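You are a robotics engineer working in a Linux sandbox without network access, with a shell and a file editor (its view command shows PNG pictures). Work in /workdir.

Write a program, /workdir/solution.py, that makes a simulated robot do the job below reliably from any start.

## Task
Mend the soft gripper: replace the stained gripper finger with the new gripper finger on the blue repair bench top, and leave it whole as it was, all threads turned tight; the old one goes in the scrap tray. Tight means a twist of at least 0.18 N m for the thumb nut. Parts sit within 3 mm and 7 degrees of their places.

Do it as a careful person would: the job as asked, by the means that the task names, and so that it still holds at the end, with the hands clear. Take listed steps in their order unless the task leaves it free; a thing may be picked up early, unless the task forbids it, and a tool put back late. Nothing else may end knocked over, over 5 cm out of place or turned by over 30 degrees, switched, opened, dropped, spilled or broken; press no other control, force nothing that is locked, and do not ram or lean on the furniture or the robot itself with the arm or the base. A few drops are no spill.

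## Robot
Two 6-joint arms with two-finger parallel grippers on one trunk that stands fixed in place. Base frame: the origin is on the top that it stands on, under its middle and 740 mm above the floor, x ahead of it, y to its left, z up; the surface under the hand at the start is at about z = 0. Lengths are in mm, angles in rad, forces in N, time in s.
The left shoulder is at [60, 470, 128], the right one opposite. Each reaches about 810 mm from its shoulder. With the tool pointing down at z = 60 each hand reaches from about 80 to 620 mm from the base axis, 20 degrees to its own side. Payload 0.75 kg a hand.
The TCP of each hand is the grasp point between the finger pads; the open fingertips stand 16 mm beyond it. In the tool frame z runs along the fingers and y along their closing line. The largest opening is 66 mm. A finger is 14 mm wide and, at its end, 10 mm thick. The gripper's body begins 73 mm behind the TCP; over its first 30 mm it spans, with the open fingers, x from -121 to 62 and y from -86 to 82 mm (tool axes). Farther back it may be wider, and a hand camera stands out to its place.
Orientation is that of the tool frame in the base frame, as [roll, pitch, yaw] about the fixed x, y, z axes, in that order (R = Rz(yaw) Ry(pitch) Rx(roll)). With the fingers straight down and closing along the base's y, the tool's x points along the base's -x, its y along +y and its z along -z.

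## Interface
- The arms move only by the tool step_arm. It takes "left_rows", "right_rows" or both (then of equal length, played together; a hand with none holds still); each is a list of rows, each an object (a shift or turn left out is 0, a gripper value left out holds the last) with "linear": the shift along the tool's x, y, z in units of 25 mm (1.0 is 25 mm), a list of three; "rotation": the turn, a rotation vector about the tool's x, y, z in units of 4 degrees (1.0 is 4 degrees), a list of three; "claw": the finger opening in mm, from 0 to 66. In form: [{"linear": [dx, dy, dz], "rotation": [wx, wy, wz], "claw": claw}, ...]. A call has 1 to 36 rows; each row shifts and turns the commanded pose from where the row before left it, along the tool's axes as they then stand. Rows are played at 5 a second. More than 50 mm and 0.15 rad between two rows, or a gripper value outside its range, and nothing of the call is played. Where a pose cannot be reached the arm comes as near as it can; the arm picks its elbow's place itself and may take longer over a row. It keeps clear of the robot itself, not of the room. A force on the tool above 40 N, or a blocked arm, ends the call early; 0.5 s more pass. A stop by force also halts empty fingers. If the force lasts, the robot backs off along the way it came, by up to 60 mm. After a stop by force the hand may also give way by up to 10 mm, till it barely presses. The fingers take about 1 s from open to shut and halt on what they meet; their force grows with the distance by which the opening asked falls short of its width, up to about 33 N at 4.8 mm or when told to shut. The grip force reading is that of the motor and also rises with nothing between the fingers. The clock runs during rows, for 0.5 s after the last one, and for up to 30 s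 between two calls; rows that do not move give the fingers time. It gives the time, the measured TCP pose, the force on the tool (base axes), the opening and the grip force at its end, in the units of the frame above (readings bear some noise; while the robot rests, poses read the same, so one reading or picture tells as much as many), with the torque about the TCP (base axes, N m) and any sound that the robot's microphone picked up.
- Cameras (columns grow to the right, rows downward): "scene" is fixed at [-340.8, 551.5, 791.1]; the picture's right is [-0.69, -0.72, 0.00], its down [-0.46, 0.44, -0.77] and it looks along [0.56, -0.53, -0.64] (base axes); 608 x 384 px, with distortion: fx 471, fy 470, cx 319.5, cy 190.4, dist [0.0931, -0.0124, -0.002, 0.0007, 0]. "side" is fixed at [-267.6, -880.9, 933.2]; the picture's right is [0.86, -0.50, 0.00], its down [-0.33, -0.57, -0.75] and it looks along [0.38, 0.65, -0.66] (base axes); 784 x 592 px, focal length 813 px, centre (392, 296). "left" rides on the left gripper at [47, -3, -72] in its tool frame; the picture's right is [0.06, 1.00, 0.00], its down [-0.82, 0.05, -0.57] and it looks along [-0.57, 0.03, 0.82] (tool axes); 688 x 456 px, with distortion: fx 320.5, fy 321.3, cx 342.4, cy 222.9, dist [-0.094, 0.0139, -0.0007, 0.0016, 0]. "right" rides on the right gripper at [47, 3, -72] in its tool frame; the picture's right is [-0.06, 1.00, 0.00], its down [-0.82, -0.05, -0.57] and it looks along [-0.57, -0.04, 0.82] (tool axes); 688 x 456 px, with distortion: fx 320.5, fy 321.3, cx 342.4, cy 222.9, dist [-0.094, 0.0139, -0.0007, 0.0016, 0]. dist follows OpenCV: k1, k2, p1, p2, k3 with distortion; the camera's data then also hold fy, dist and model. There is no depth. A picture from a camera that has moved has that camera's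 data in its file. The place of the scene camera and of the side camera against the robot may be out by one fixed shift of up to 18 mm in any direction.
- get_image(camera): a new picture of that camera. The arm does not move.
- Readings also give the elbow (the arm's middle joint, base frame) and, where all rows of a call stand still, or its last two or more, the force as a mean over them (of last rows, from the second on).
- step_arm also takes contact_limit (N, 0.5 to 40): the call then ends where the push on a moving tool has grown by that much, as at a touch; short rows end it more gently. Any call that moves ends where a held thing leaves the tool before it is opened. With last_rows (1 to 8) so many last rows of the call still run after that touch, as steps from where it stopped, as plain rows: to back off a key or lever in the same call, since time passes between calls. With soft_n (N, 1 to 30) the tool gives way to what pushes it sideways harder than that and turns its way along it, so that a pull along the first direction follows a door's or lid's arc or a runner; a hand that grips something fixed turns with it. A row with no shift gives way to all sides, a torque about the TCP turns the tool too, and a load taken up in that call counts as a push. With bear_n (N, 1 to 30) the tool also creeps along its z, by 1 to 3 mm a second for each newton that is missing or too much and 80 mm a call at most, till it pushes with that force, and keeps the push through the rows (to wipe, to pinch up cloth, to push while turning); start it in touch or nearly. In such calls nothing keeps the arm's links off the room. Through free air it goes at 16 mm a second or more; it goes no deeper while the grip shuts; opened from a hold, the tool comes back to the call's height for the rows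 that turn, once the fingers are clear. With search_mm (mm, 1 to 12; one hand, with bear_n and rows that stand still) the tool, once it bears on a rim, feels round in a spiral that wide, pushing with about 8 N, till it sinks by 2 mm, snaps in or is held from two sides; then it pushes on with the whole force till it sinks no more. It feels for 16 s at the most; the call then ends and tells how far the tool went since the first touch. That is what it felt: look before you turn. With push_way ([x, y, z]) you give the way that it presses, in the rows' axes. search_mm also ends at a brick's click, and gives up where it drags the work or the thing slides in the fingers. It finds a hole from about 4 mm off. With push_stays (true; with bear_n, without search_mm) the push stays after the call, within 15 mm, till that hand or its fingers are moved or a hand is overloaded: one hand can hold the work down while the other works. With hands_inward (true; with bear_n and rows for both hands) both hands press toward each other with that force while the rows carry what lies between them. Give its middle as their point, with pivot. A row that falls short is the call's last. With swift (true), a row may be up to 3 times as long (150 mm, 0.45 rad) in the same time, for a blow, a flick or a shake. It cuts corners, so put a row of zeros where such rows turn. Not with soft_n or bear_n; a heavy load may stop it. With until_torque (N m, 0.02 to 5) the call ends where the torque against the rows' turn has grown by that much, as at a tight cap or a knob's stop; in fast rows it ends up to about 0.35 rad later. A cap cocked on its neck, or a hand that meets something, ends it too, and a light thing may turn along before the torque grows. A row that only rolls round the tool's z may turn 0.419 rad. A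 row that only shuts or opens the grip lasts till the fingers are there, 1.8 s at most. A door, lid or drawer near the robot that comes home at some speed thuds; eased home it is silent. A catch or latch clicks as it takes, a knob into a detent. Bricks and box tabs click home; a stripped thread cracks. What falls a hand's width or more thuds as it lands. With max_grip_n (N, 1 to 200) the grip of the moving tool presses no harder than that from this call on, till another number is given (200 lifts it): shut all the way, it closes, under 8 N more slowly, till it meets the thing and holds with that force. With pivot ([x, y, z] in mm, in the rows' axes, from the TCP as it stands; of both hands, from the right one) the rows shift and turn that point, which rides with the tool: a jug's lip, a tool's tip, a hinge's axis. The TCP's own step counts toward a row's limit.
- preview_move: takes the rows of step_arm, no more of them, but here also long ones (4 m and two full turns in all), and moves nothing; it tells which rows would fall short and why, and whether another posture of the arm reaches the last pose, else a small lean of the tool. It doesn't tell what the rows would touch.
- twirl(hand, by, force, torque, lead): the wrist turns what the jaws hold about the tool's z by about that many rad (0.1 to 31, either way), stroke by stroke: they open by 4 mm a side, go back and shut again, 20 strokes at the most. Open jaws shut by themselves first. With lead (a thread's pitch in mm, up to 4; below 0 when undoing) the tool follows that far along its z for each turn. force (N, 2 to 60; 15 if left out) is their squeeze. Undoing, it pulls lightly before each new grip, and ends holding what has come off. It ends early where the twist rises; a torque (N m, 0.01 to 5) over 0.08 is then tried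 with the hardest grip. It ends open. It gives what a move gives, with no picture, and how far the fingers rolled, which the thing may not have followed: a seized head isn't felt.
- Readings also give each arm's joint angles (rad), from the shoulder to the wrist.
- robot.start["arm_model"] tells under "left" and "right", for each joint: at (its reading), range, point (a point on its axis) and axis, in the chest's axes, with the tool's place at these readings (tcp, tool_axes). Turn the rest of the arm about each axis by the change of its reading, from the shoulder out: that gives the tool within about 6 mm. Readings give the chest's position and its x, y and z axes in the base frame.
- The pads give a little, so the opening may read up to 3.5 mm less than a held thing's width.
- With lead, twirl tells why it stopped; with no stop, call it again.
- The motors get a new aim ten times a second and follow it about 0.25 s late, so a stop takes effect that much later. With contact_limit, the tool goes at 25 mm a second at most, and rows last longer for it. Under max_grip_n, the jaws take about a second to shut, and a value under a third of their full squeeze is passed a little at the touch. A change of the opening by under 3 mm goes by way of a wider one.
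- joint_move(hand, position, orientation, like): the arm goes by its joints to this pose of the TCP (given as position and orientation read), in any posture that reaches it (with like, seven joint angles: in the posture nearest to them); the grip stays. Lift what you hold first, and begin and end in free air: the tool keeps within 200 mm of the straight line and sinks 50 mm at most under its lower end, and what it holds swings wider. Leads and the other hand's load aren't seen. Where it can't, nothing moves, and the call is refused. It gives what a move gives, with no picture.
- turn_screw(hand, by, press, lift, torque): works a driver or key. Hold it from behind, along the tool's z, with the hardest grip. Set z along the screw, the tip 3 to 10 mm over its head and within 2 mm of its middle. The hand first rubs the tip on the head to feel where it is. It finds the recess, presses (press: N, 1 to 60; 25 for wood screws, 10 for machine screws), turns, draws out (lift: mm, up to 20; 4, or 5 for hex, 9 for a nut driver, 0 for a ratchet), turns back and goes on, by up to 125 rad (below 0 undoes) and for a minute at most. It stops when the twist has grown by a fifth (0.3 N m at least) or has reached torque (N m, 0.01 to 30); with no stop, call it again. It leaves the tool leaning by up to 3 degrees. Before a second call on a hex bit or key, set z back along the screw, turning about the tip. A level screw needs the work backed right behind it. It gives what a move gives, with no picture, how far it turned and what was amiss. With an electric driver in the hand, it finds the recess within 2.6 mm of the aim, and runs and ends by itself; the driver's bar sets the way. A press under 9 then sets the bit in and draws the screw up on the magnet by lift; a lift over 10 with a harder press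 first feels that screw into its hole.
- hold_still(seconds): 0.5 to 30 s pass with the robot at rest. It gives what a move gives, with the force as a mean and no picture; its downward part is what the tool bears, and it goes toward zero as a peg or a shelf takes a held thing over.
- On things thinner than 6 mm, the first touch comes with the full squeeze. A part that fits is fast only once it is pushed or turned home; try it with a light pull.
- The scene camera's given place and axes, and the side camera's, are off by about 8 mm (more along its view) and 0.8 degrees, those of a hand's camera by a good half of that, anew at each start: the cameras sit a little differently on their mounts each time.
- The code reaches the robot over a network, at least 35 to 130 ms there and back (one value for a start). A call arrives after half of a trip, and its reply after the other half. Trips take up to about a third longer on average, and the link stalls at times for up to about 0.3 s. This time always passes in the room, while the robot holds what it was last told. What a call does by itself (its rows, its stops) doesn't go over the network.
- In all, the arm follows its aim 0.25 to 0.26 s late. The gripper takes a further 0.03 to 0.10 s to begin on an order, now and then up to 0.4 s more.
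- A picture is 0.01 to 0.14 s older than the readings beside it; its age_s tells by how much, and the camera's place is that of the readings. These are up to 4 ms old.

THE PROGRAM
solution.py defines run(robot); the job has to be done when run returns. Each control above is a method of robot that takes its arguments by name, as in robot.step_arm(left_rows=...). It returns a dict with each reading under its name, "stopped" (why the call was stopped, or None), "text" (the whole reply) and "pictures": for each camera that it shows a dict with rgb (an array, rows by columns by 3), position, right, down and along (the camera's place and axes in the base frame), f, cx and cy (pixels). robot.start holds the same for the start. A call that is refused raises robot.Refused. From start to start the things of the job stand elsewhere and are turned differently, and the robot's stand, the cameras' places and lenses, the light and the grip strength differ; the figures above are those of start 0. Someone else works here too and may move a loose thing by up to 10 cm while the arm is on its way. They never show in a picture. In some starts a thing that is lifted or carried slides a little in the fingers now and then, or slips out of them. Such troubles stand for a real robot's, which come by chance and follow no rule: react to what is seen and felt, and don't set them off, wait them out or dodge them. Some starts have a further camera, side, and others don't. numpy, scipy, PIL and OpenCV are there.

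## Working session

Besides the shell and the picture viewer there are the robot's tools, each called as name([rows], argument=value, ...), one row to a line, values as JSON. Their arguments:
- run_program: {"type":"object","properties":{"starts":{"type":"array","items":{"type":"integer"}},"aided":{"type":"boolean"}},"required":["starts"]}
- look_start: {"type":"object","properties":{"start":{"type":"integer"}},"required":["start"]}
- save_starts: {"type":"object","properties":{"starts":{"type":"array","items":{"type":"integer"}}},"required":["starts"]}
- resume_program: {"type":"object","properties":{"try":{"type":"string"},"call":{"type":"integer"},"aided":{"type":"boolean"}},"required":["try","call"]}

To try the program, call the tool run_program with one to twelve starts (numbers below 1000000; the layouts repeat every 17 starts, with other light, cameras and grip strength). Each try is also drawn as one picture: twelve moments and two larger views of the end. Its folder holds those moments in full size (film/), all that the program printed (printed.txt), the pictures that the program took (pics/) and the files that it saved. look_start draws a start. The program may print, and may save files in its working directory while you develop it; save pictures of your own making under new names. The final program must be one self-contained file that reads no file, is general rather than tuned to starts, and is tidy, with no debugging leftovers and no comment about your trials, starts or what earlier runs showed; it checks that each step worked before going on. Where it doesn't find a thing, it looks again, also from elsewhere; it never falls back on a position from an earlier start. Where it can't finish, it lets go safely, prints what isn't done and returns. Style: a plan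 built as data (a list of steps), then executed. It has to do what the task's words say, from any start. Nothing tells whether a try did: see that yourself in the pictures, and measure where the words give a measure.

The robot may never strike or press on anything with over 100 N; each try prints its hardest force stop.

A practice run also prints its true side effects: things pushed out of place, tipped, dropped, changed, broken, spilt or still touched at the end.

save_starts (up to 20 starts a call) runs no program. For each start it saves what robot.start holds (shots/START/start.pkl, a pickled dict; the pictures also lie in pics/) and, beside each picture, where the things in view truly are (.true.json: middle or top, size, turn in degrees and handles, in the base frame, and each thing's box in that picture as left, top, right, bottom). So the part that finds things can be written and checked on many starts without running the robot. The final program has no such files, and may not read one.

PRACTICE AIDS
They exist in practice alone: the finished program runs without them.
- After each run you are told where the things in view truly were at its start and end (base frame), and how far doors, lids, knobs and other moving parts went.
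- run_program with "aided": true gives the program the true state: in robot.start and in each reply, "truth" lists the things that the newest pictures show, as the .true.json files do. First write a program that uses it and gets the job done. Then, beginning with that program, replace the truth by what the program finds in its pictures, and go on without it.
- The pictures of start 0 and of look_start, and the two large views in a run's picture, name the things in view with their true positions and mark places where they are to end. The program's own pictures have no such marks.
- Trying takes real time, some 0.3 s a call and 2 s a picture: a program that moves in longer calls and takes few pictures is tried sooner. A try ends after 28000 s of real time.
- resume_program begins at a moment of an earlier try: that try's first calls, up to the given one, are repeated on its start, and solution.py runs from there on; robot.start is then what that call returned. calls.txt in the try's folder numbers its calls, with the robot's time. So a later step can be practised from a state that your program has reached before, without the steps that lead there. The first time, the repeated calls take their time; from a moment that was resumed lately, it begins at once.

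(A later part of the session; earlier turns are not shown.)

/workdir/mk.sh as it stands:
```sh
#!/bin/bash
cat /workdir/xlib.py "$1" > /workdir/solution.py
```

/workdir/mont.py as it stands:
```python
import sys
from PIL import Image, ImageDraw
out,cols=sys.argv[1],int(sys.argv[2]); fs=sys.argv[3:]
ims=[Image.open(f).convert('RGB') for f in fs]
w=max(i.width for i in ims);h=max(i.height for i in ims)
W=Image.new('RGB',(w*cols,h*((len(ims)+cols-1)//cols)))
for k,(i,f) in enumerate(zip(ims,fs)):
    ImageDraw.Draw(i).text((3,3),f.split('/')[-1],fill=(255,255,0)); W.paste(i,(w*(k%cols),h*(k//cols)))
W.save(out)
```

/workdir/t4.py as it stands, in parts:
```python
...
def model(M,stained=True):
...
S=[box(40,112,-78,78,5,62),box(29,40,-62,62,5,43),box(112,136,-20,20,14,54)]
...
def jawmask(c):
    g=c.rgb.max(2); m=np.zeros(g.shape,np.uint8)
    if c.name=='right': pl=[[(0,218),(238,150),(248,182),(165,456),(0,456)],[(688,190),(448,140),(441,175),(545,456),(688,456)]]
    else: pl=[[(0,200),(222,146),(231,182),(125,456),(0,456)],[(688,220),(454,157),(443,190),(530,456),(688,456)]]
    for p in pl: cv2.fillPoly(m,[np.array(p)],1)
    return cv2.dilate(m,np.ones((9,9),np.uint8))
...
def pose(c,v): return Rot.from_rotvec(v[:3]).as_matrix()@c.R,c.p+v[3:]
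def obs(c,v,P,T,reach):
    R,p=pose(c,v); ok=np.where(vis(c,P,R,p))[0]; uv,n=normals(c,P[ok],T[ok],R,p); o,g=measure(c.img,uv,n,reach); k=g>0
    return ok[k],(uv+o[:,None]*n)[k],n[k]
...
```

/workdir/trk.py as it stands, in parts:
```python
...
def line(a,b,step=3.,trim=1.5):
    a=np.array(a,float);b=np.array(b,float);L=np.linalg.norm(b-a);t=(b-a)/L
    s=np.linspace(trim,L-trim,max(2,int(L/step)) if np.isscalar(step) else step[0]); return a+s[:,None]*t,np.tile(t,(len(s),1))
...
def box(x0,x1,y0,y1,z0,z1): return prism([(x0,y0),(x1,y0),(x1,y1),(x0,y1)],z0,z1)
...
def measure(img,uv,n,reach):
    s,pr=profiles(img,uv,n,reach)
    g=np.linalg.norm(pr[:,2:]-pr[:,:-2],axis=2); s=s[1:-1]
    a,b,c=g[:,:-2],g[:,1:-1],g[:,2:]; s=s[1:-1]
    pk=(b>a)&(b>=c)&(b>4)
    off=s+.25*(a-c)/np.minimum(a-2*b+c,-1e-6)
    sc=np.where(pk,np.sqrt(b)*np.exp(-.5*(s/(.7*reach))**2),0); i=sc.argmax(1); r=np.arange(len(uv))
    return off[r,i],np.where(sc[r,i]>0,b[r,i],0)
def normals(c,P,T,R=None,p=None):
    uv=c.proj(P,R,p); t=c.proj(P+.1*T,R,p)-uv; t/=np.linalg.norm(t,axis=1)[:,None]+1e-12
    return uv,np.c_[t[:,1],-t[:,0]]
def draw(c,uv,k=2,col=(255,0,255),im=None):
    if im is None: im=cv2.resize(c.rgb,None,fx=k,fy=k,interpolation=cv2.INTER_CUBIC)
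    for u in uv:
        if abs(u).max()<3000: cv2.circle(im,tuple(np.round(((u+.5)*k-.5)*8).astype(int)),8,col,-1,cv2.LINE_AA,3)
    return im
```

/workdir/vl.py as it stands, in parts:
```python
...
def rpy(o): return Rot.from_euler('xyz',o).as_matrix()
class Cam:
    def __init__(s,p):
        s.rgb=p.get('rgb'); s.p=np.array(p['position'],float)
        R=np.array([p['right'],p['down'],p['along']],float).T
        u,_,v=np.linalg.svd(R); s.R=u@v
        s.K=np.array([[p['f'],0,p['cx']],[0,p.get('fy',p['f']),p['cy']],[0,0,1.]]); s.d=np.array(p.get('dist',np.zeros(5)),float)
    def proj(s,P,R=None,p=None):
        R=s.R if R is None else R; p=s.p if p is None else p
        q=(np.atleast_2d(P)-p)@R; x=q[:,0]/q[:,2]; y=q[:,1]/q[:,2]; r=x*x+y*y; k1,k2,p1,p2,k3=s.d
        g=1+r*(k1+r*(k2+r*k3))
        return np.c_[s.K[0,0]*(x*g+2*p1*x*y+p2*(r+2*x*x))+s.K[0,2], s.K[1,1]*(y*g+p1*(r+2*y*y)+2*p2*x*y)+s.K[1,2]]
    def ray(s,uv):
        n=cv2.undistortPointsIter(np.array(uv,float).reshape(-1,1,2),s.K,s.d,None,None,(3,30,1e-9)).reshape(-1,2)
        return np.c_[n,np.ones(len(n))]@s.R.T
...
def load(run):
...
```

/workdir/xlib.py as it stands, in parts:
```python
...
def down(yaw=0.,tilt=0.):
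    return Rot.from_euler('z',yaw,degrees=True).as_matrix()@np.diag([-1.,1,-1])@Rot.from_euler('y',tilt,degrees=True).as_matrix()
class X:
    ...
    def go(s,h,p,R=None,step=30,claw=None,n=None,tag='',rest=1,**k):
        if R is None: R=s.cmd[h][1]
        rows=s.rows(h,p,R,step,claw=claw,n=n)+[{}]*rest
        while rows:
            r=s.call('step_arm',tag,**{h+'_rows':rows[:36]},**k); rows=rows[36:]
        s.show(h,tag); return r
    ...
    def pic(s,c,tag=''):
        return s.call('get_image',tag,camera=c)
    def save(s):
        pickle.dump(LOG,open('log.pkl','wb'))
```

View /workdir/v/a.png

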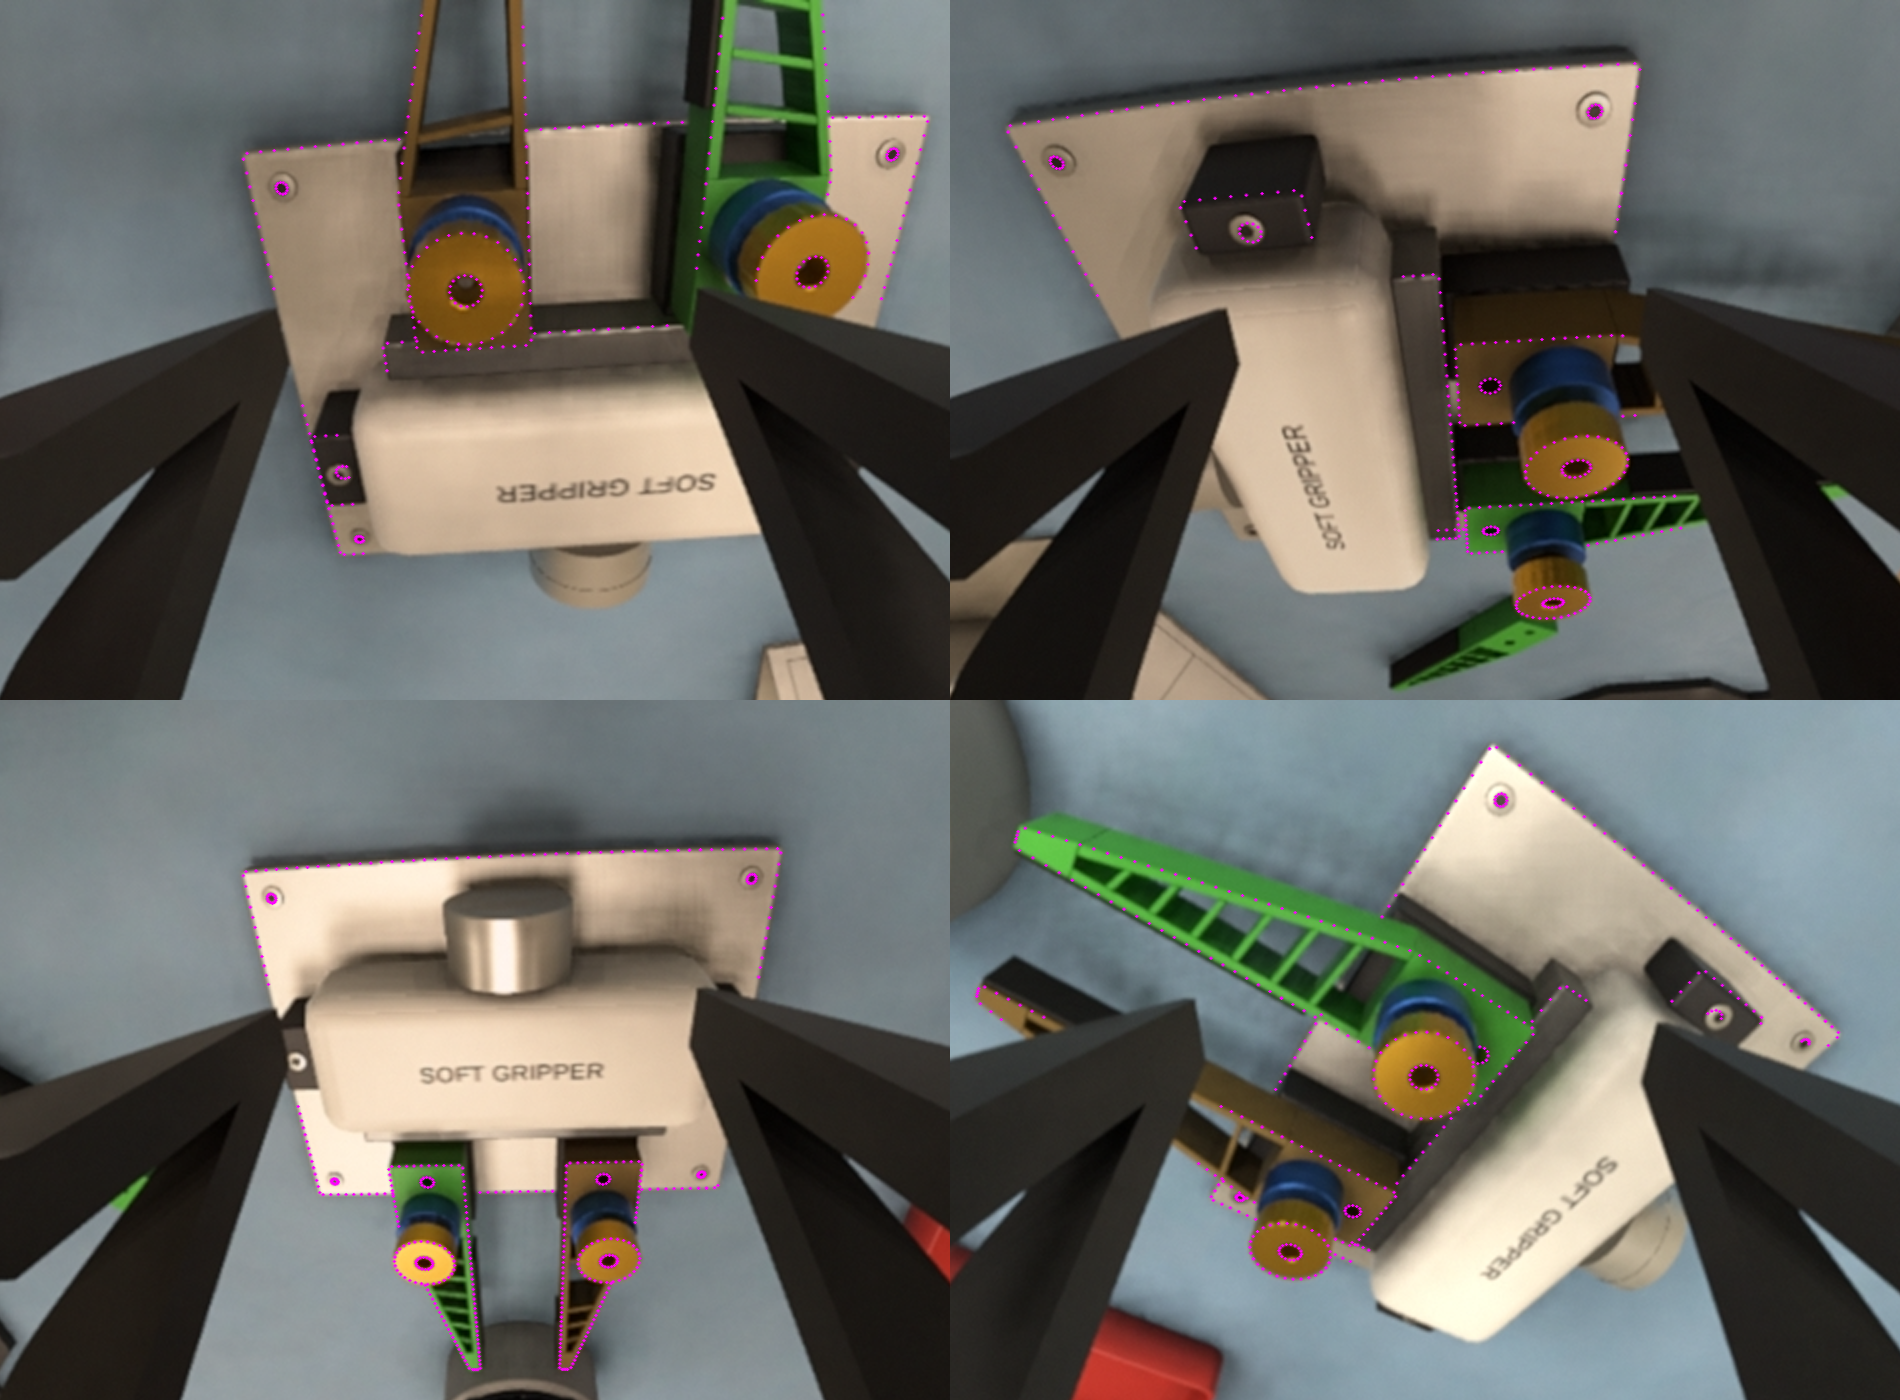

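```bash
cd /workdir
cat > t6.py <<'E'
from trk import *
ims=[]
for s in range(17):
    d=pickle.load(open(f'shots/{s}/start.pkl','rb'))
    for h in('left','right'):
        c=Cam(d['pictures'][h]); R=rpy(d[h+'_orientation']); p=np.array(d[h+'_position'])
        if s<6: print(s,h,R.T@(c.p-p), np.degrees(Rot.from_matrix(R.T@c.R).as_rotvec()),c.K[0],c.K[1,1:],c.d,c.rgb.shape,d[h+'_width'])
        if s<6: ims.append(c.rgb[110:260,170:520])
cv2.imwrite('v/a.png',np.vstack([np.hstack(ims[i:i+4]) for i in range(0,12,4)])[...,::-1])
E
python3 t6.py
```

```text
0 left [ 47.89  -2.44 -72.21] [-28.01 -26.43  83.67] [320.5   0.  342.4] [321.3 222.9] [-0.09  0.01 -0.    0.    0.  ] (456, 688, 3) 66.0
0 right [ 47.06   3.24 -71.76] [-26.79 -28.5   90.24] [320.5   0.  342.4] [321.3 222.9] [-0.09  0.01 -0.    0.    0.  ] (456, 688, 3) 66.2
1 left [ 47.33  -2.44 -72.12] [-28.23 -26.52  83.62] [320.5   0.  342.4] [321.3 222.9] [-0.09  0.01 -0.    0.    0.  ] (456, 688, 3) 66.0
1 right [ 47.57   2.55 -71.95] [-26.87 -28.56  90.21] [320.5   0.  342.4] [321.3 222.9] [-0.09  0.01 -0.    0.    0.  ] (456, 688, 3) 65.9
2 left [ 48.09  -2.9  -72.61] [-28.08 -26.26  83.6 ] [320.5   0.  342.4] [321.3 222.9] [-0.09  0.01 -0.    0.    0.  ] (456, 688, 3) 66.0
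2 right [ 47.16   3.24 -71.55] [-26.85 -28.48  90.18] [320.5   0.  342.4] [321.3 222.9] [-0.09  0.01 -0.    0.    0.  ] (456, 688, 3) 65.8
3 left [ 47.54  -2.13 -72.72] [-28.1  -26.45  83.63] [320.5   0.  342.4] [321.3 222.9] [-0.09  0.01 -0.    0.    0.  ] (456, 688, 3) 66.0
3 right [ 46.84   2.76 -71.41] [-26.9  -28.55  90.15] [320.5   0.  342.4] [321.3 222.9] [-0.09  0.01 -0.    0.    0.  ] (456, 688, 3) 66.2
4 left [ 48.08  -3.08 -72.32] [-28.24 -26.55  83.68] [320.5   0.  342.4] [321.3 222.9] [-0.09  0.01 -0.    0.    0.  ] (456, 688, 3) 65.9
4 right [ 47.24   3.36 -71.61] [-27.01 -28.66  90.25] [320.5   0.  342.4] [321.3 222.9] [-0.09  0.01 -0.    0.    0.  ] (456, 688, 3) 66.2
5 left [ 47.39  -2.04 -72.31] [-28.12 -26.37  83.61] [320.5   0.  342.4] [321.3 222.9] [-0.09  0.01 -0.    0.    0.  ] (456, 688, 3) 66.1
5 right [ 47.33   2.23 -71.71] [-26.95 -28.42  90.18] [320.5   0.  342.4] [321.3 222.9] [-0.09  0.01 -0.    0.    0.  ] (456, 688, 3) 66.3
```

View /workdir/v/a.png

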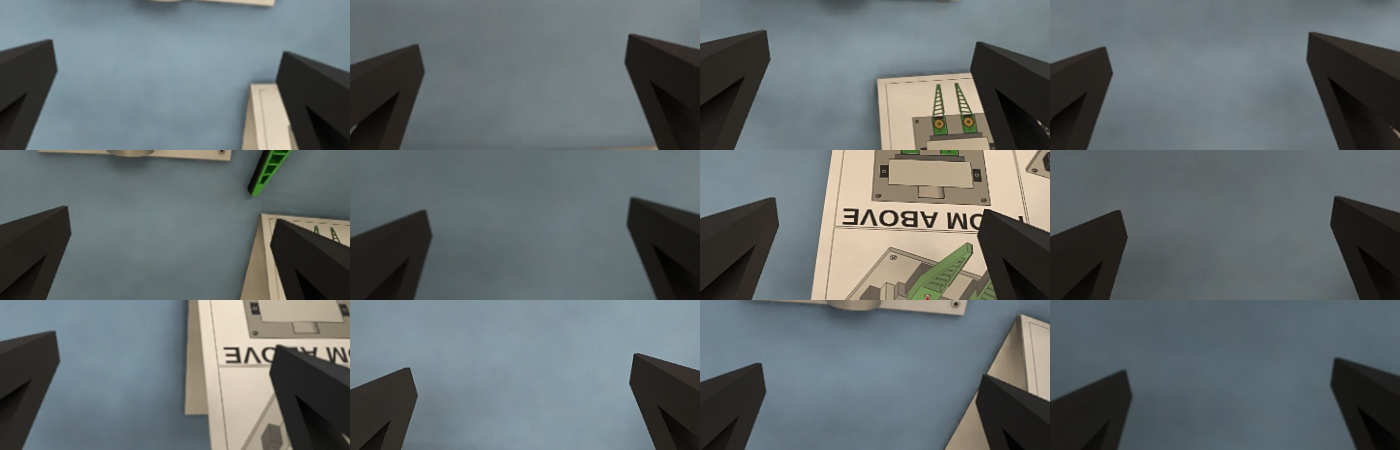

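```bash
cd /workdir; cat > e3.py <<'E'
def run(robot):
    x=X(robot)
    try:
        x.go('left',[230,250,200],down(0),tag='away')
        for h,p in(('right',[270,-200,70]),('left',[100,220,70])):
            x.go(h,p,down(0) if h=='right' else down(-60),tag='j')
            for w in(66,45,26,10,0):
                x.go(h,p,claw=w,rest=8,tag='jaw'); x.pic(h,'jaw')
            x.go(h,np.array(p)+[0,0,130],claw=66,tag='j')
        for h,sg in(('right',1),('left',-1)):
            x.go(h,[215,0,200],down(-60*sg))
            for yaw in(-60,-15,30,75,120,165,210):
                x.go(h,[215,0,200],down(yaw*sg),rest=8,tag='he'); x.pic(h,'he')
            x.go(h,[215,0,200],down(90*sg))
            x.go(h,[230,-250*sg,200],down(0),tag='away')
    finally: x.save()
E
./mk.sh e3.py
```

```text
(no output)
```

run_program(starts=[0])

```text
start 0: the program ran to its end; ended at 114 s after 59 calls; force stops 0; side effects: none; picture: runs/004_start0/film.png
truly, at the start (base frame, mm): gripper finger middle [139.0, 37.0, 40.0], turned 90.0 degrees; gripper finger middle [216.0, 254.0, 10.0], turned 141.0 degrees; clamp collar middle [182.0, 38.0, 57.0], turned -90.0 degrees; clamp collar middle [182.0, -38.0, 57.0], turned -90.0 degrees; thumb nut middle [182.0, 38.0, 72.0], turned -90.0 degrees; thumb nut middle [182.0, -38.0, 72.0], turned -90.0 degrees; stained gripper finger middle [138.0, -37.0, 40.0], turned -90.0 degrees; grip scrap top [120.0, -280.0, 4.0], turned -90.0 degrees; scrap tray middle [120.0, -280.0, 15.0], turned -90.0 degrees; leaflet middle [486.0, 320.0, 133.0], turned -84.0 degrees
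truly, at the end (base frame, mm): gripper finger middle [139.0, 37.0, 40.0], turned 90.0 degrees; gripper finger middle [216.0, 254.0, 10.0], turned 141.0 degrees; clamp collar middle [182.0, 38.0, 57.0], turned -90.0 degrees; clamp collar middle [182.0, -38.0, 57.0], turned -90.0 degrees; thumb nut middle [182.0, 38.0, 72.0], turned -90.0 degrees; thumb nut middle [182.0, -38.0, 72.0], turned -90.0 degrees; stained gripper finger middle [138.0, -37.0, 40.0], turned -90.0 degrees; grip scrap top [120.0, -280.0, 4.0], turned -90.0 degrees; scrap tray middle [120.0, -280.0, 15.0], turned -90.0 degrees; leaflet middle [486.0, 320.0, 133.0], turned -84.0 degrees
0.8, -2.4, -0.6] T [0.08, -0.02, 0.01] w 66.0 0.0 stop None
he right t 52.5 p [216.1  -0.8 197.1] dp [ 1.1 -0.8 -2.9] dr [-0.93 -0.4  -0.17] F [-0.4, -4.1, -1.1] T [0.04, -0.06, -0.01] w 66.0 0.1 stop None
he right t 56.3 p [216.2   0.2 196.5] dp [ 1.2  0.2 -3.5] dr [-0.66 -0.45 -0.14] F [1.4, 3.5, 1.4] T [-0.11, 0.02, -0.03] w 66.0 0.0 stop None
he right t 60.1 p [216.1  -0.1 194.5] dp [ 1.1 -0.1 -5.5] dr [-0.81 -0.44 -0.1 ] F [-0.4, 0.3, -1.3] T [0.06, -0.05, -0.03] w 66.0 0.1 stop None
he right t 63.9 p [216.2  -0.8 196.4] dp [ 1.2 -0.8 -3.6] dr [-1.04 -0.43 -0.36] F [-1.8, -4.9, -1.7] T [0.04, -0.03, 0.0] w 66.0 0.0 stop None
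he right t 67.7 p [216.2  -0.3 196.2] dp [ 1.2 -0.3 -3.8] dr [-0.97 -0.56 -0.21] F [0.5, 0.3, 0.9] T [0.02, 0.03, -0.01] w 66.0 0.1 stop None
 right t 72.3 p [215.    0.1 196.2] dp [ 0.   0.1 -3.8] dr [-0.92 -0.32  0.33] F [-0.4, -1.6, -0.8] T [0.02, -0.05, -0.03] w 66.0 0.0 stop None
away right t 75.9 p [ 231.3 -249.   199.2] dp [ 1.3  1.  -0.8] dr [-0.49 -0.23 -0.09] F [2.7, 2.7, 1.5] T [-0.01, 0.06, 0.0] w 66.0 0.1 stop None
 left t 80.4 p [213.3   0.6 203.4] dp [-1.7  0.6  3.4] dr [-0.32 -0.32 -0.21] F [-1.0, 6.1, -1.9] T [-0.15, -0.01, 0.01] w 65.7 0.0 stop None
he left t 82.8 p [213.4   0.5 203.5] dp [-1.6  0.5  3.5] dr [-0.32 -0.32 -0.21] F [-1.7, 5.2, -1.1] T [-0.12, -0.03, 0.01] w 65.7 0.1 stop None
he left t 86.6 p [214.9   0.8 201.7] dp [-0.1  0.8  1.7] dr [-0.26 -0.25  0.1 ] F [-2.0, 3.5, -1.4] T [-0.04, -0.04, 0.02] w 65.7 0.0 stop None
he left t 90.4 p [214.5   0.6 202.5] dp [-0.5  0.6  2.5] dr [-0.38 -0.25  0.29] F [-1.9, 4.1, -2.1] T [-0.1, -0.1, 0.01] w 65.7 0.1 stop None
he left t 94.2 p [214.5   0.6 202.2] dp [-0.5  0.6  2.2] dr [-0.36 -0.19 -0.09] F [1.0, -2.1, 1.5] T [0.07, 0.01, 0.02] w 65.7 0.0 stop None
he left t 98.0 p [214.5   0.6 202. ] dp [-0.5  0.6  2. ] dr [-0.31 -0.19  0.22] F [-0.2, 1.3, -1.0] T [0.04, 0.0, -0.01] w 65.7 0.0 stop None
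he left t 101.9 p [214.5   0.5 202.1] dp [-0.5  0.5  2.1] dr [-0.29 -0.14  0.24] F [-0.8, 3.5, -1.9] T [-0.07, 0.0, -0.01] w 65.7 0.0 stop None
he left t 105.8 p [214.7   0.8 201.6] dp [-0.3  0.8  1.6] dr [-0.17 -0.1  -0.08] F [-0.4, -1.5, 1.7] T [0.06, -0.02, 0.03] w 65.7 0.1 stop None
 left t 110.4 p [214.9   1.  203. ] dp [-0.1  1.   3. ] dr [-0.06 -0.21 -0.22] F [-1.9, 4.1, -2.0] T [-0.1, 0.01, -0.03] w 65.7 0.0 stop None
away left t 114.1 p [230.2 249.3 200.5] dp [ 0.2 -0.7  0.5] dr [-0.32  0.12 -0.49] F [2.1, -2.6, 1.3] T [0.0, -0.07, -0.04] w 65.7 0.0 stop None
```

```bash
cd /workdir; grep jaw runs/004_start0/printed.txt | sed 's/.* w /w /'; python3 mont.py v/a.png 2 $(ls runs/004_start0/pics/*_right.png | sed -n '2p;4p;6p') $(ls runs/004_start0/pics/*_left.png | sed -n '4p'); python3 -c "
from PIL import Image; import numpy as np
a=np.array(Image.open('v/a.png'))/255.; Image.fromarray((a**.55*255).astype('uint8')).save('v/a.png')"
```

```text
w 66.2 0.0 stop None
w 44.9 0.1 stop None
w 26.3 0.0 stop None
w 10.2 0.0 stop None
w 0.0 25.3 stop None
w 66.0 0.1 stop None
w 45.0 0.1 stop None
w 25.8 0.1 stop None
w 10.0 0.0 stop None
w 0.0 25.8 stop None
```

View /workdir/v/a.png

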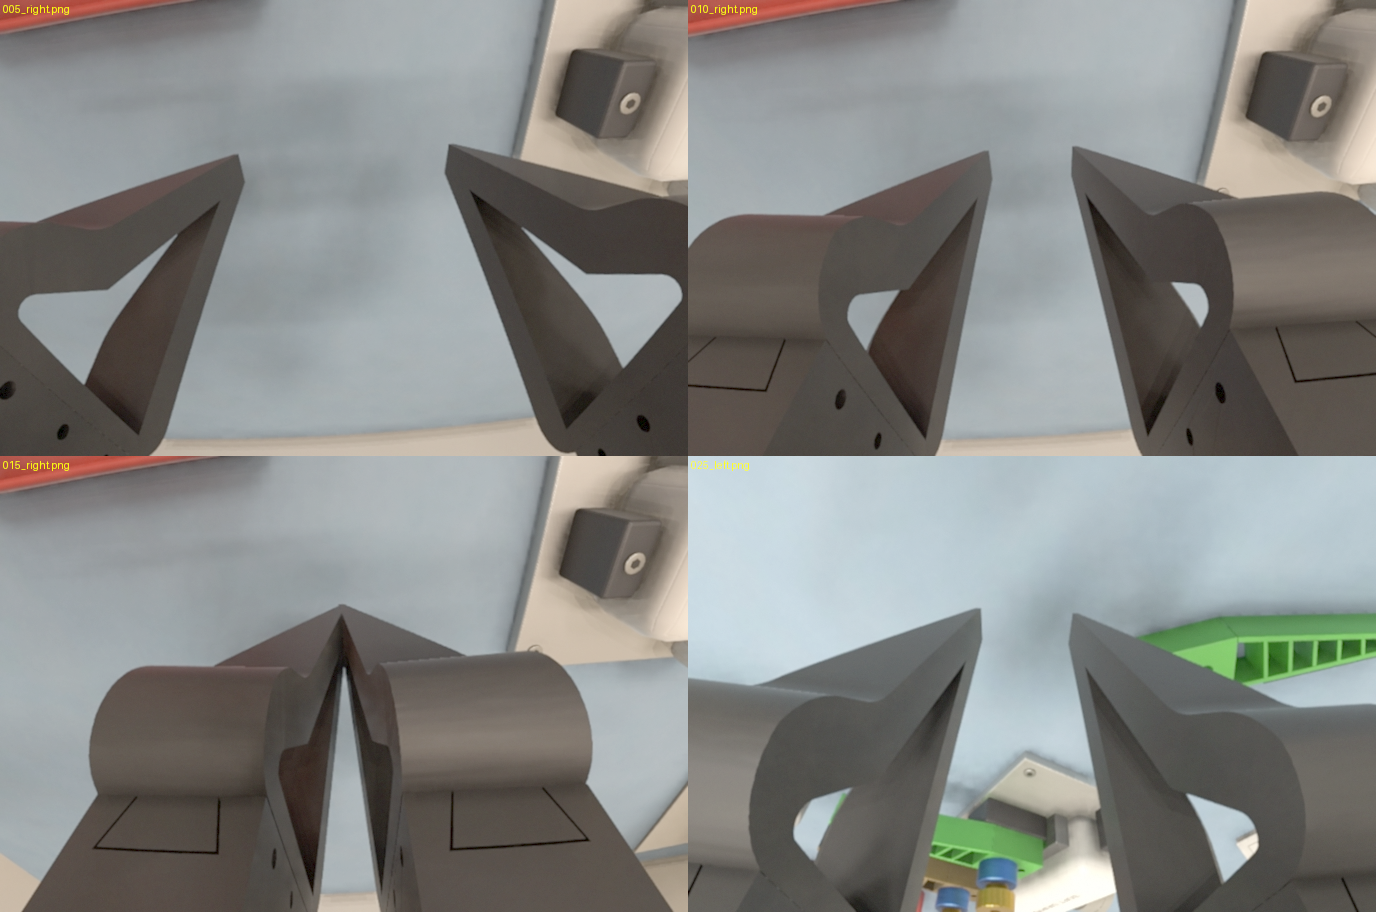

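```bash
cd /workdir; sed -i "s/\[\[p\['f'\],0,p\['cx'\]\],\[0,p.get('fy',p\['f'\]),p\['cy'\]\]/[[p['f'],0,p['cx']-.5],[0,p.get('fy',p['f']),p['cy']-.5]/" vl.py; grep -n "s.K=" vl.py
cat > t7.py <<'E'
from trk import *
import t4
L,C=load('004')
# nominal mounts
NOM={}
for h in('left','right'):
    ps=[];rs=[]
    for c in [c for c in C+load('003')[1] if c.name==h]:
        R=rpy(c.read[h+'_orientation']); p=np.array(c.read[h+'_position']); ps.append(R.T@(c.p-p)); rs.append(R.T@c.R)
    NOM[h]=(Rot.from_matrix(rs).mean().as_matrix(),np.mean(ps,0)); print(h,NOM[h][1],np.std(ps,0),np.degrees(Rot.from_matrix(NOM[h][0]).as_rotvec()))
pickle.dump(NOM,open('NOM.pkl','wb'))
pk={'t1':[(238,154),(449,144),(301,150),(385,146)],'t2':[(244,182),(445,174),(304,179),(383,175)],'ap':[(220,200),(470,190),(289,197),(397,193)],'lo':[(139,435),(567,428),(238,438),(460,436)],'co':[(108,289),(587,273),(221,289),(483,281)],
'el':[(105,228),(590,210),(220,222),(463,215)],'h1':[(8,390),None,(152,399),(531,393)],'h2':[(63,432),(643,423),(190,441),(501,437)]}
sw=[(-1,66.2),(1,66.2),(-1,26.3),(1,26.3)]; c=C[0]; R0,p0=NOM['right']; names=list(pk)
def res(v):
    R=Rot.from_rotvec(v[:3]).as_matrix()@R0; p=p0+v[3:6]; r=[]
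    for j,n in enumerate(names):
        for (s,w),uv in zip(sw,pk[n]):
            if uv: q=v[6+3*j:9+3*j]; r+=list(c.proj([q[0],s*(q[1]+w/2),q[2]],R,p)[0]-uv)
    return np.r_[r,v[:3]*100,v[3:6]/4]
s=least_squares(res,np.zeros(6+3*len(names))); print(np.abs(s.fun).mean(),np.degrees(s.x[:3]),s.x[3:6])
for j,n in enumerate(names): print(n,s.x[6+3*j:9+3*j])
# hand-eye
M,_=pickle.load(open('MV.pkl','rb')); P,T=t4.model(M); t4.S[1]=box(31,42,-66,66,5,35)
for h,v0 in(('right',np.r_[np.radians([1.8,1.1,.2]),-4,1,6.5]),('left',np.r_[np.radians([-2,-1.1,.7]),-6,-5,-4])):
    D=[]
    for c in [c for c in C if c.tag=='he' and c.name==h]:
        c.mask=t4.jawmask(c); c.img=c.rgb.astype(np.float32); v=v0
        for reach in(8,6,5,4,3,3):
            i,q,n=t4.obs(c,v,P,T,reach)
            s=least_squares(lambda w:((c.proj(P[i],*t4.pose(c,w))-q)*n).sum(1),v,loss='cauchy',f_scale=reach/6,x_scale=[.005]*3+[1]*3); v=s.x
        print(h,len(i),np.median(abs(s.fun)).round(2),np.degrees(v[:3]),v[3:],c.read[h+'_joint angles']); D.append((c,t4.pose(c,v)))
    def res(v):
        r=[]
        for c,(R,p) in D:
            Rt=c.R@NOM[h][0].T; pt=c.p-Rt@NOM[h][1]
            Rt=Rot.from_rotvec(v[6:9]).as_matrix()@Rt; pt=pt+v[9:12]
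            r+=list(Rot.from_matrix(Rt@Rot.from_rotvec(v[:3]).as_matrix()@NOM[h][0]@R.T).as_rotvec()*200)+list(pt+Rt@(NOM[h][1]+v[3:6])-p)
        return np.r_[r,v[2]*100,v[5]]
    s=least_squares(res,np.zeros(12)); print('mount',np.degrees(s.x[:3]),s.x[3:6],'tool',np.degrees(s.x[6:9]),s.x[9:]); print(s.fun[:-2].reshape(-1,6))
E
python3 t7.py
```

```text
11:        s.K=np.array([[p['f'],0,p['cx']-.5],[0,p.get('fy',p['f']),p['cy']-.5],[0,0,1.]]); s.d=np.array(p.get('dist',np.zeros(5)),float)
left [ 47.68  -3.03 -72.55] [0.41 0.35 0.19] [-28.05 -26.44  83.61]
right [ 47.33   2.84 -71.63] [0.33 0.41 0.15] [-26.88 -28.51  90.2 ]
0.8543074506838786 [ 0.25 -0.   -0.78] [ 0.   -0.96 -0.  ]
t1 [ 9.47 -0.16 22.06]
t2 [ 0.11 -0.47 20.72]
ap [3.16 1.63 4.35]
lo [-16.3    7.04 -49.02]
co [  7.67   9.49 -33.64]
el [ 20.14   5.41 -31.97]
h1 [ 13.14   7.44 -55.74]
h2 [  1.1    7.44 -55.66]
right 376 0.14 [1.52 1.39 0.62] [-3.96 -0.93  8.89] [1.253, 0.511, 0.0, 0.935, -0.009, 1.703, 2.299]
right 361 0.19 [1.49 1.22 0.68] [-3.24 -0.48  8.59] [1.255, 0.511, 0.0, 0.935, -0.01, 1.703, 1.517]
right 379 0.18 [1.55 1.01 0.58] [-3.09  0.05  7.25] [1.255, 0.513, 0.0, 0.934, -0.012, 1.707, 0.733]
right 306 0.11 [1.78 0.87 0.55] [-3.77  0.65  6.1 ] [1.255, 0.513, 0.0, 0.935, -0.012, 1.7, -0.056]
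right 378 0.13 [1.96 1.05 0.57] [-3.88  0.89  5.23] [1.255, 0.513, 0.0, 0.942, -0.012, 1.695, -0.841]
right 438 0.13 [1.99 1.29 0.6 ] [-4.38  1.05  5.67] [1.255, 0.515, 0.0, 0.935, -0.014, 1.707, -1.621]
right 437 0.12 [1.91 1.49 0.63] [-4.65  0.05  6.88] [1.255, 0.515, 0.0, 0.935, -0.014, 1.703, -2.409]
mount [ 0.27 -0.11 -0.  ] [-0.73  0.07 -0.  ] tool [1.74 1.23 0.6 ] [-5.48  2.28  7.1 ]
[[-0.03  0.05 -0.04  0.02  0.2  -0.08]
 [-0.13 -0.09 -0.25 -0.12 -0.01 -0.09]
 [ 0.04 -0.05  0.07 -0.02  0.03  0.11]
 [-0.01  0.25  0.19  0.41  0.02 -0.05]
 [ 0.04  0.03  0.11 -0.05  0.04  0.13]
 [ 0.12 -0.07  0.   -0.13 -0.35  0.02]
 [ 0.03 -0.11 -0.08 -0.11  0.08 -0.04]]
left 406 0.17 [-1.9  -0.71  0.6 ] [-5.39 -2.86 -2.  ] [1.257, 0.496, 0.0, 0.942, -0.003, 1.695, 2.299]
left 326 0.22 [-1.77 -1.1   0.51] [-4.38 -4.74 -3.35] [1.253, 0.496, 0.0, 0.948, -0.002, 1.691, 1.515]
left 310 0.24 [-2.02 -1.39  0.69] [-4.25 -6.36 -4.83] [1.253, 0.497, 0.0, 0.944, -0.002, 1.695, 0.733]
left 271 0.13 [-2.37 -1.42  0.65] [-5.58 -8.1  -5.04] [1.253, 0.497, 0.0, 0.944, -0.002, 1.695, -0.058]
left 361 0.16 [-2.76 -1.22  0.63] [-7.46 -8.03 -4.58] [1.253, 0.497, 0.0, 0.944, -0.002, 1.695, -0.84]
left 366 0.51 [-4.98 -0.75  0.95] [-8.66  5.23 -3.62] [1.253, 0.499, 0.0, 0.942, -0.002, 1.695, -1.623]
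left 397 0.54 [-2.04  1.33  0.83] [ 4.01 -6.66 -2.85] [1.253, 0.499, 0.0, 0.944, -0.002, 1.695, -2.414]
mount [-0.86 -0.59  0.01] [-0.35 -1.72 -0.02] tool [-2.49 -0.61  0.7 ] [-3.44 -7.49 -3.38]
[[ 1.23  1.97  0.3   3.34 -2.25  0.24]
 [ 0.95  0.54  0.69  1.15 -1.73  0.18]
 [-0.01 -0.53  0.12 -0.75 -0.23  0.09]
 [-1.6  -0.61  0.21 -0.76  2.7  -0.53]
 [-2.33  0.52  0.19  1.04  4.43 -0.57]
 [ 5.22  1.68 -1.01  3.43 -7.47 -0.12]
 [-3.13 -3.52 -0.49 -7.45  4.54  0.7 ]]
```

```bash
cd /workdir; cat > t8.py <<'E'
from trk import *
L,C=load('004'); NOM=pickle.load(open('NOM.pkl','rb'))
V=[]  # (cam, width, mount index)
mounts=[]
for s in range(17):
    d=pickle.load(open(f'shots/{s}/start.pkl','rb'))
    for h in('left','right'):
        c=Cam(d['pictures'][h]); c.name=h; V.append((c,66.,len(mounts))); mounts.append(np.zeros(6))
for c in C:
    if c.tag=='jaw' and c.read[c.name+'_width']>5: V.append((c,[w for w in(66,45,26,10) if abs(w-c.read[c.name+'_width'])<2][0],int(c.name=='right')))
R0,p0=NOM['right']; c=C[0]
def at(uv,y):  # on left jaw of right camera start 0
    d=(c.ray([uv])@c.R)[0]@R0.T; q=p0+d*((-33-y-p0[1])/d[1]); return [q[0]-.7,y,q[2]-5]
Q=dict(t1=[8.7,-.2,17],t2=[-.6,-.4,15.7],q1=at((50,218),24),q3=at((170,420),6.5),w0=at((176,235),4.5),co=at((108,289),9.5),q5=at((40,294),9.5),q6=at((24,325),9),q7=at((83,383),8))
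names=list(Q); Qv=np.array([Q[n] for n in names],float)
segs=[('t1','q1',24),('t1','t2',8),('t2','q3',30),('w0','co',12),('co','q5',10),('q6','q7',10)]
def model(Qv,w):
    E=[]
    for s in(-1,1):
        q={n:np.array([v[0],s*(v[1]+w/2),v[2]]) for n,v in zip(names,Qv)}
        E+=[line(q[a],q[b],(k,),1.) for a,b,k in segs]
    return np.vstack([e[0] for e in E]),np.vstack([e[1] for e in E])
use=np.tile(np.concatenate([[j<4]*k for j,(a,b,k) in enumerate(segs)]),2)
def pose(c,v): return Rot.from_rotvec(v[:3]).as_matrix()@NOM[c.name][0],NOM[c.name][1]+v[3:]
sig=np.r_[[np.radians(.3)]*3,[2.7]*3]
def obs(c,v,P,T,reach,w):
    uv,n=normals(c,P,T,*pose(c,v)); ok=np.where((uv[:,0]>6)&(uv[:,0]<682)&(uv[:,1]<450)&(use|(w>60)))[0]
    o,g=measure(c.img,uv[ok],n[ok],reach); k=g>0; return ok[k],(uv[ok]+o[:,None]*n[ok])[k],n[ok][k]
for c,w,m in V:
    c.img=(np.minimum(c.rgb.max(2),110)[...,None]*np.ones(3)).astype(np.float32)
    if w<60: continue
    P,T=model(Qv,w); v=np.zeros(6)
    for reach in(40,30,20,12,8,6,4):
        i,q,n=obs(c,v,P,T,reach,w)
        v=least_squares(lambda u:np.r_[((c.proj(P[i],*pose(c,u))-q)*n).sum(1)/reach*4,u/sig*3],v,loss='soft_l1',x_scale=sig).x
    mounts[m]=v
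nk=Qv.size;N=nk+6*len(mounts)
for reach in(8,8,6,6,5,4,4,3,3,3,3,3):
    H=np.zeros((N,N));g=np.zeros(N);rs=[]
    for c,w,m in V:
        P,T=model(Qv,w); v=mounts[m]; i,q,n=obs(c,v,P,T,reach,w); f=lambda u,X=P[i]:((c.proj(X,*pose(c,u))-q)*n).sum(1)
        r=f(v); J=np.zeros((len(r),N))
        for a in range(nk):
            q2=Qv.copy(); q2.flat[a]+=.01; J[:,a]=(f(v,model(q2,w)[0][i])-r)/.01
        for a in range(6):
            e=np.zeros(6);e[a]=1e-5; J[:,nk+6*m+a]=(f(v+e)-r)/1e-5
        wt=1/(1+(r/(reach/6))**2); H+=J.T@(J*wt[:,None]); g+=J.T@(wt*r); rs.append(np.median(abs(r)))
    for m,v in enumerate(mounts):
        sl=slice(nk+6*m,nk+6*m+6); H[sl,sl]+=np.diag(1/sig**2); g[sl]+=v/sig**2
    H[:nk,:nk]+=np.eye(nk)*.5
    d=-np.linalg.solve(H,g); Qv+=d[:nk].reshape(-1,3)
    for m in range(len(mounts)): mounts[m]=mounts[m]+d[nk+6*m:][:6]
print(np.array(rs)); print({n:v.round(2).tolist() for n,v in zip(names,Qv)})
A=np.array(mounts)*np.r_[[57.3]*3,1,1,1]; print(A[:6]); print(A[0::2].mean(0),A[1::2].mean(0),A.std(0),abs(A).max(0),np.linalg.norm(A[:,3:],axis=1))
ims=[draw(V[k][0],V[k][0].proj(model(Qv,V[k][1])[0],*pose(V[k][0],mounts[V[k][2]])),1) for k in(0,7,36,40)]
cv2.imwrite('v/a.png',np.vstack([np.hstack(ims[:2]),np.hstack(ims[2:])])[...,::-1])
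E
time python3 t8.py
```

```text
[0.31 0.14 0.12 0.15 0.17 0.11 0.14 0.22 0.32 0.15 0.14 0.18 0.17 0.09 0.15 0.23 0.18 0.13 0.15 0.16 0.14 0.15 0.14 0.2  0.15 0.24 0.21 0.12 0.27 0.15 0.27 0.16 0.17 0.22 0.13 0.19 0.17 0.24 0.27
 0.24 0.31 0.31]
{'t1': [7.26, 0.39, 17.76], 't2': [-2.78, 0.04, 16.92], 'q1': [16.43, 22.06, -29.49], 'q3': [-25.39, 6.27, -47.25], 'w0': [5.0, 3.62, -20.54], 'co': [9.13, 6.14, -42.54], 'q5': [15.65, 7.17, -49.51], 'q6': [15.84, 8.32, -54.53], 'q7': [1.83, 7.95, -54.69]}
[[-0.49 -0.15  0.33 -4.12  1.34  4.92]
 [ 0.24 -0.13 -0.56 -1.86 -0.5  -5.73]
 [-0.09 -0.09  0.22 -3.15  0.76 -5.32]
 [-0.08 -0.04  0.55 -1.1   5.23 -8.7 ]
 [ 0.09  0.18 -0.26  3.42 -0.03 -1.4 ]
 [-0.29  0.31  0.07  2.56 -2.22 -6.36]]
[ 0.09  0.05  0.01 -0.74 -0.13  1.9 ] [-0.09 -0.05  0.1   0.73 -0.28 -1.91] [0.26 0.3  0.29 3.42 2.29 4.2 ] [ 0.56  0.68  0.59  8.86  6.02 10.82] [ 6.56  6.04  6.23 10.21  3.7   7.21  3.65  2.58  5.02  3.6   6.08  6.28  3.82  5.58  3.94  5.86  6.1   5.96  6.06  4.31  6.92  1.39  5.02  5.9   4.09  5.26  9.67  4.77 12.17  4.53  2.45  6.34  5.74
  3.82]
real	0m32.255s
user	0m50.690s
sys	0m0.652s
```

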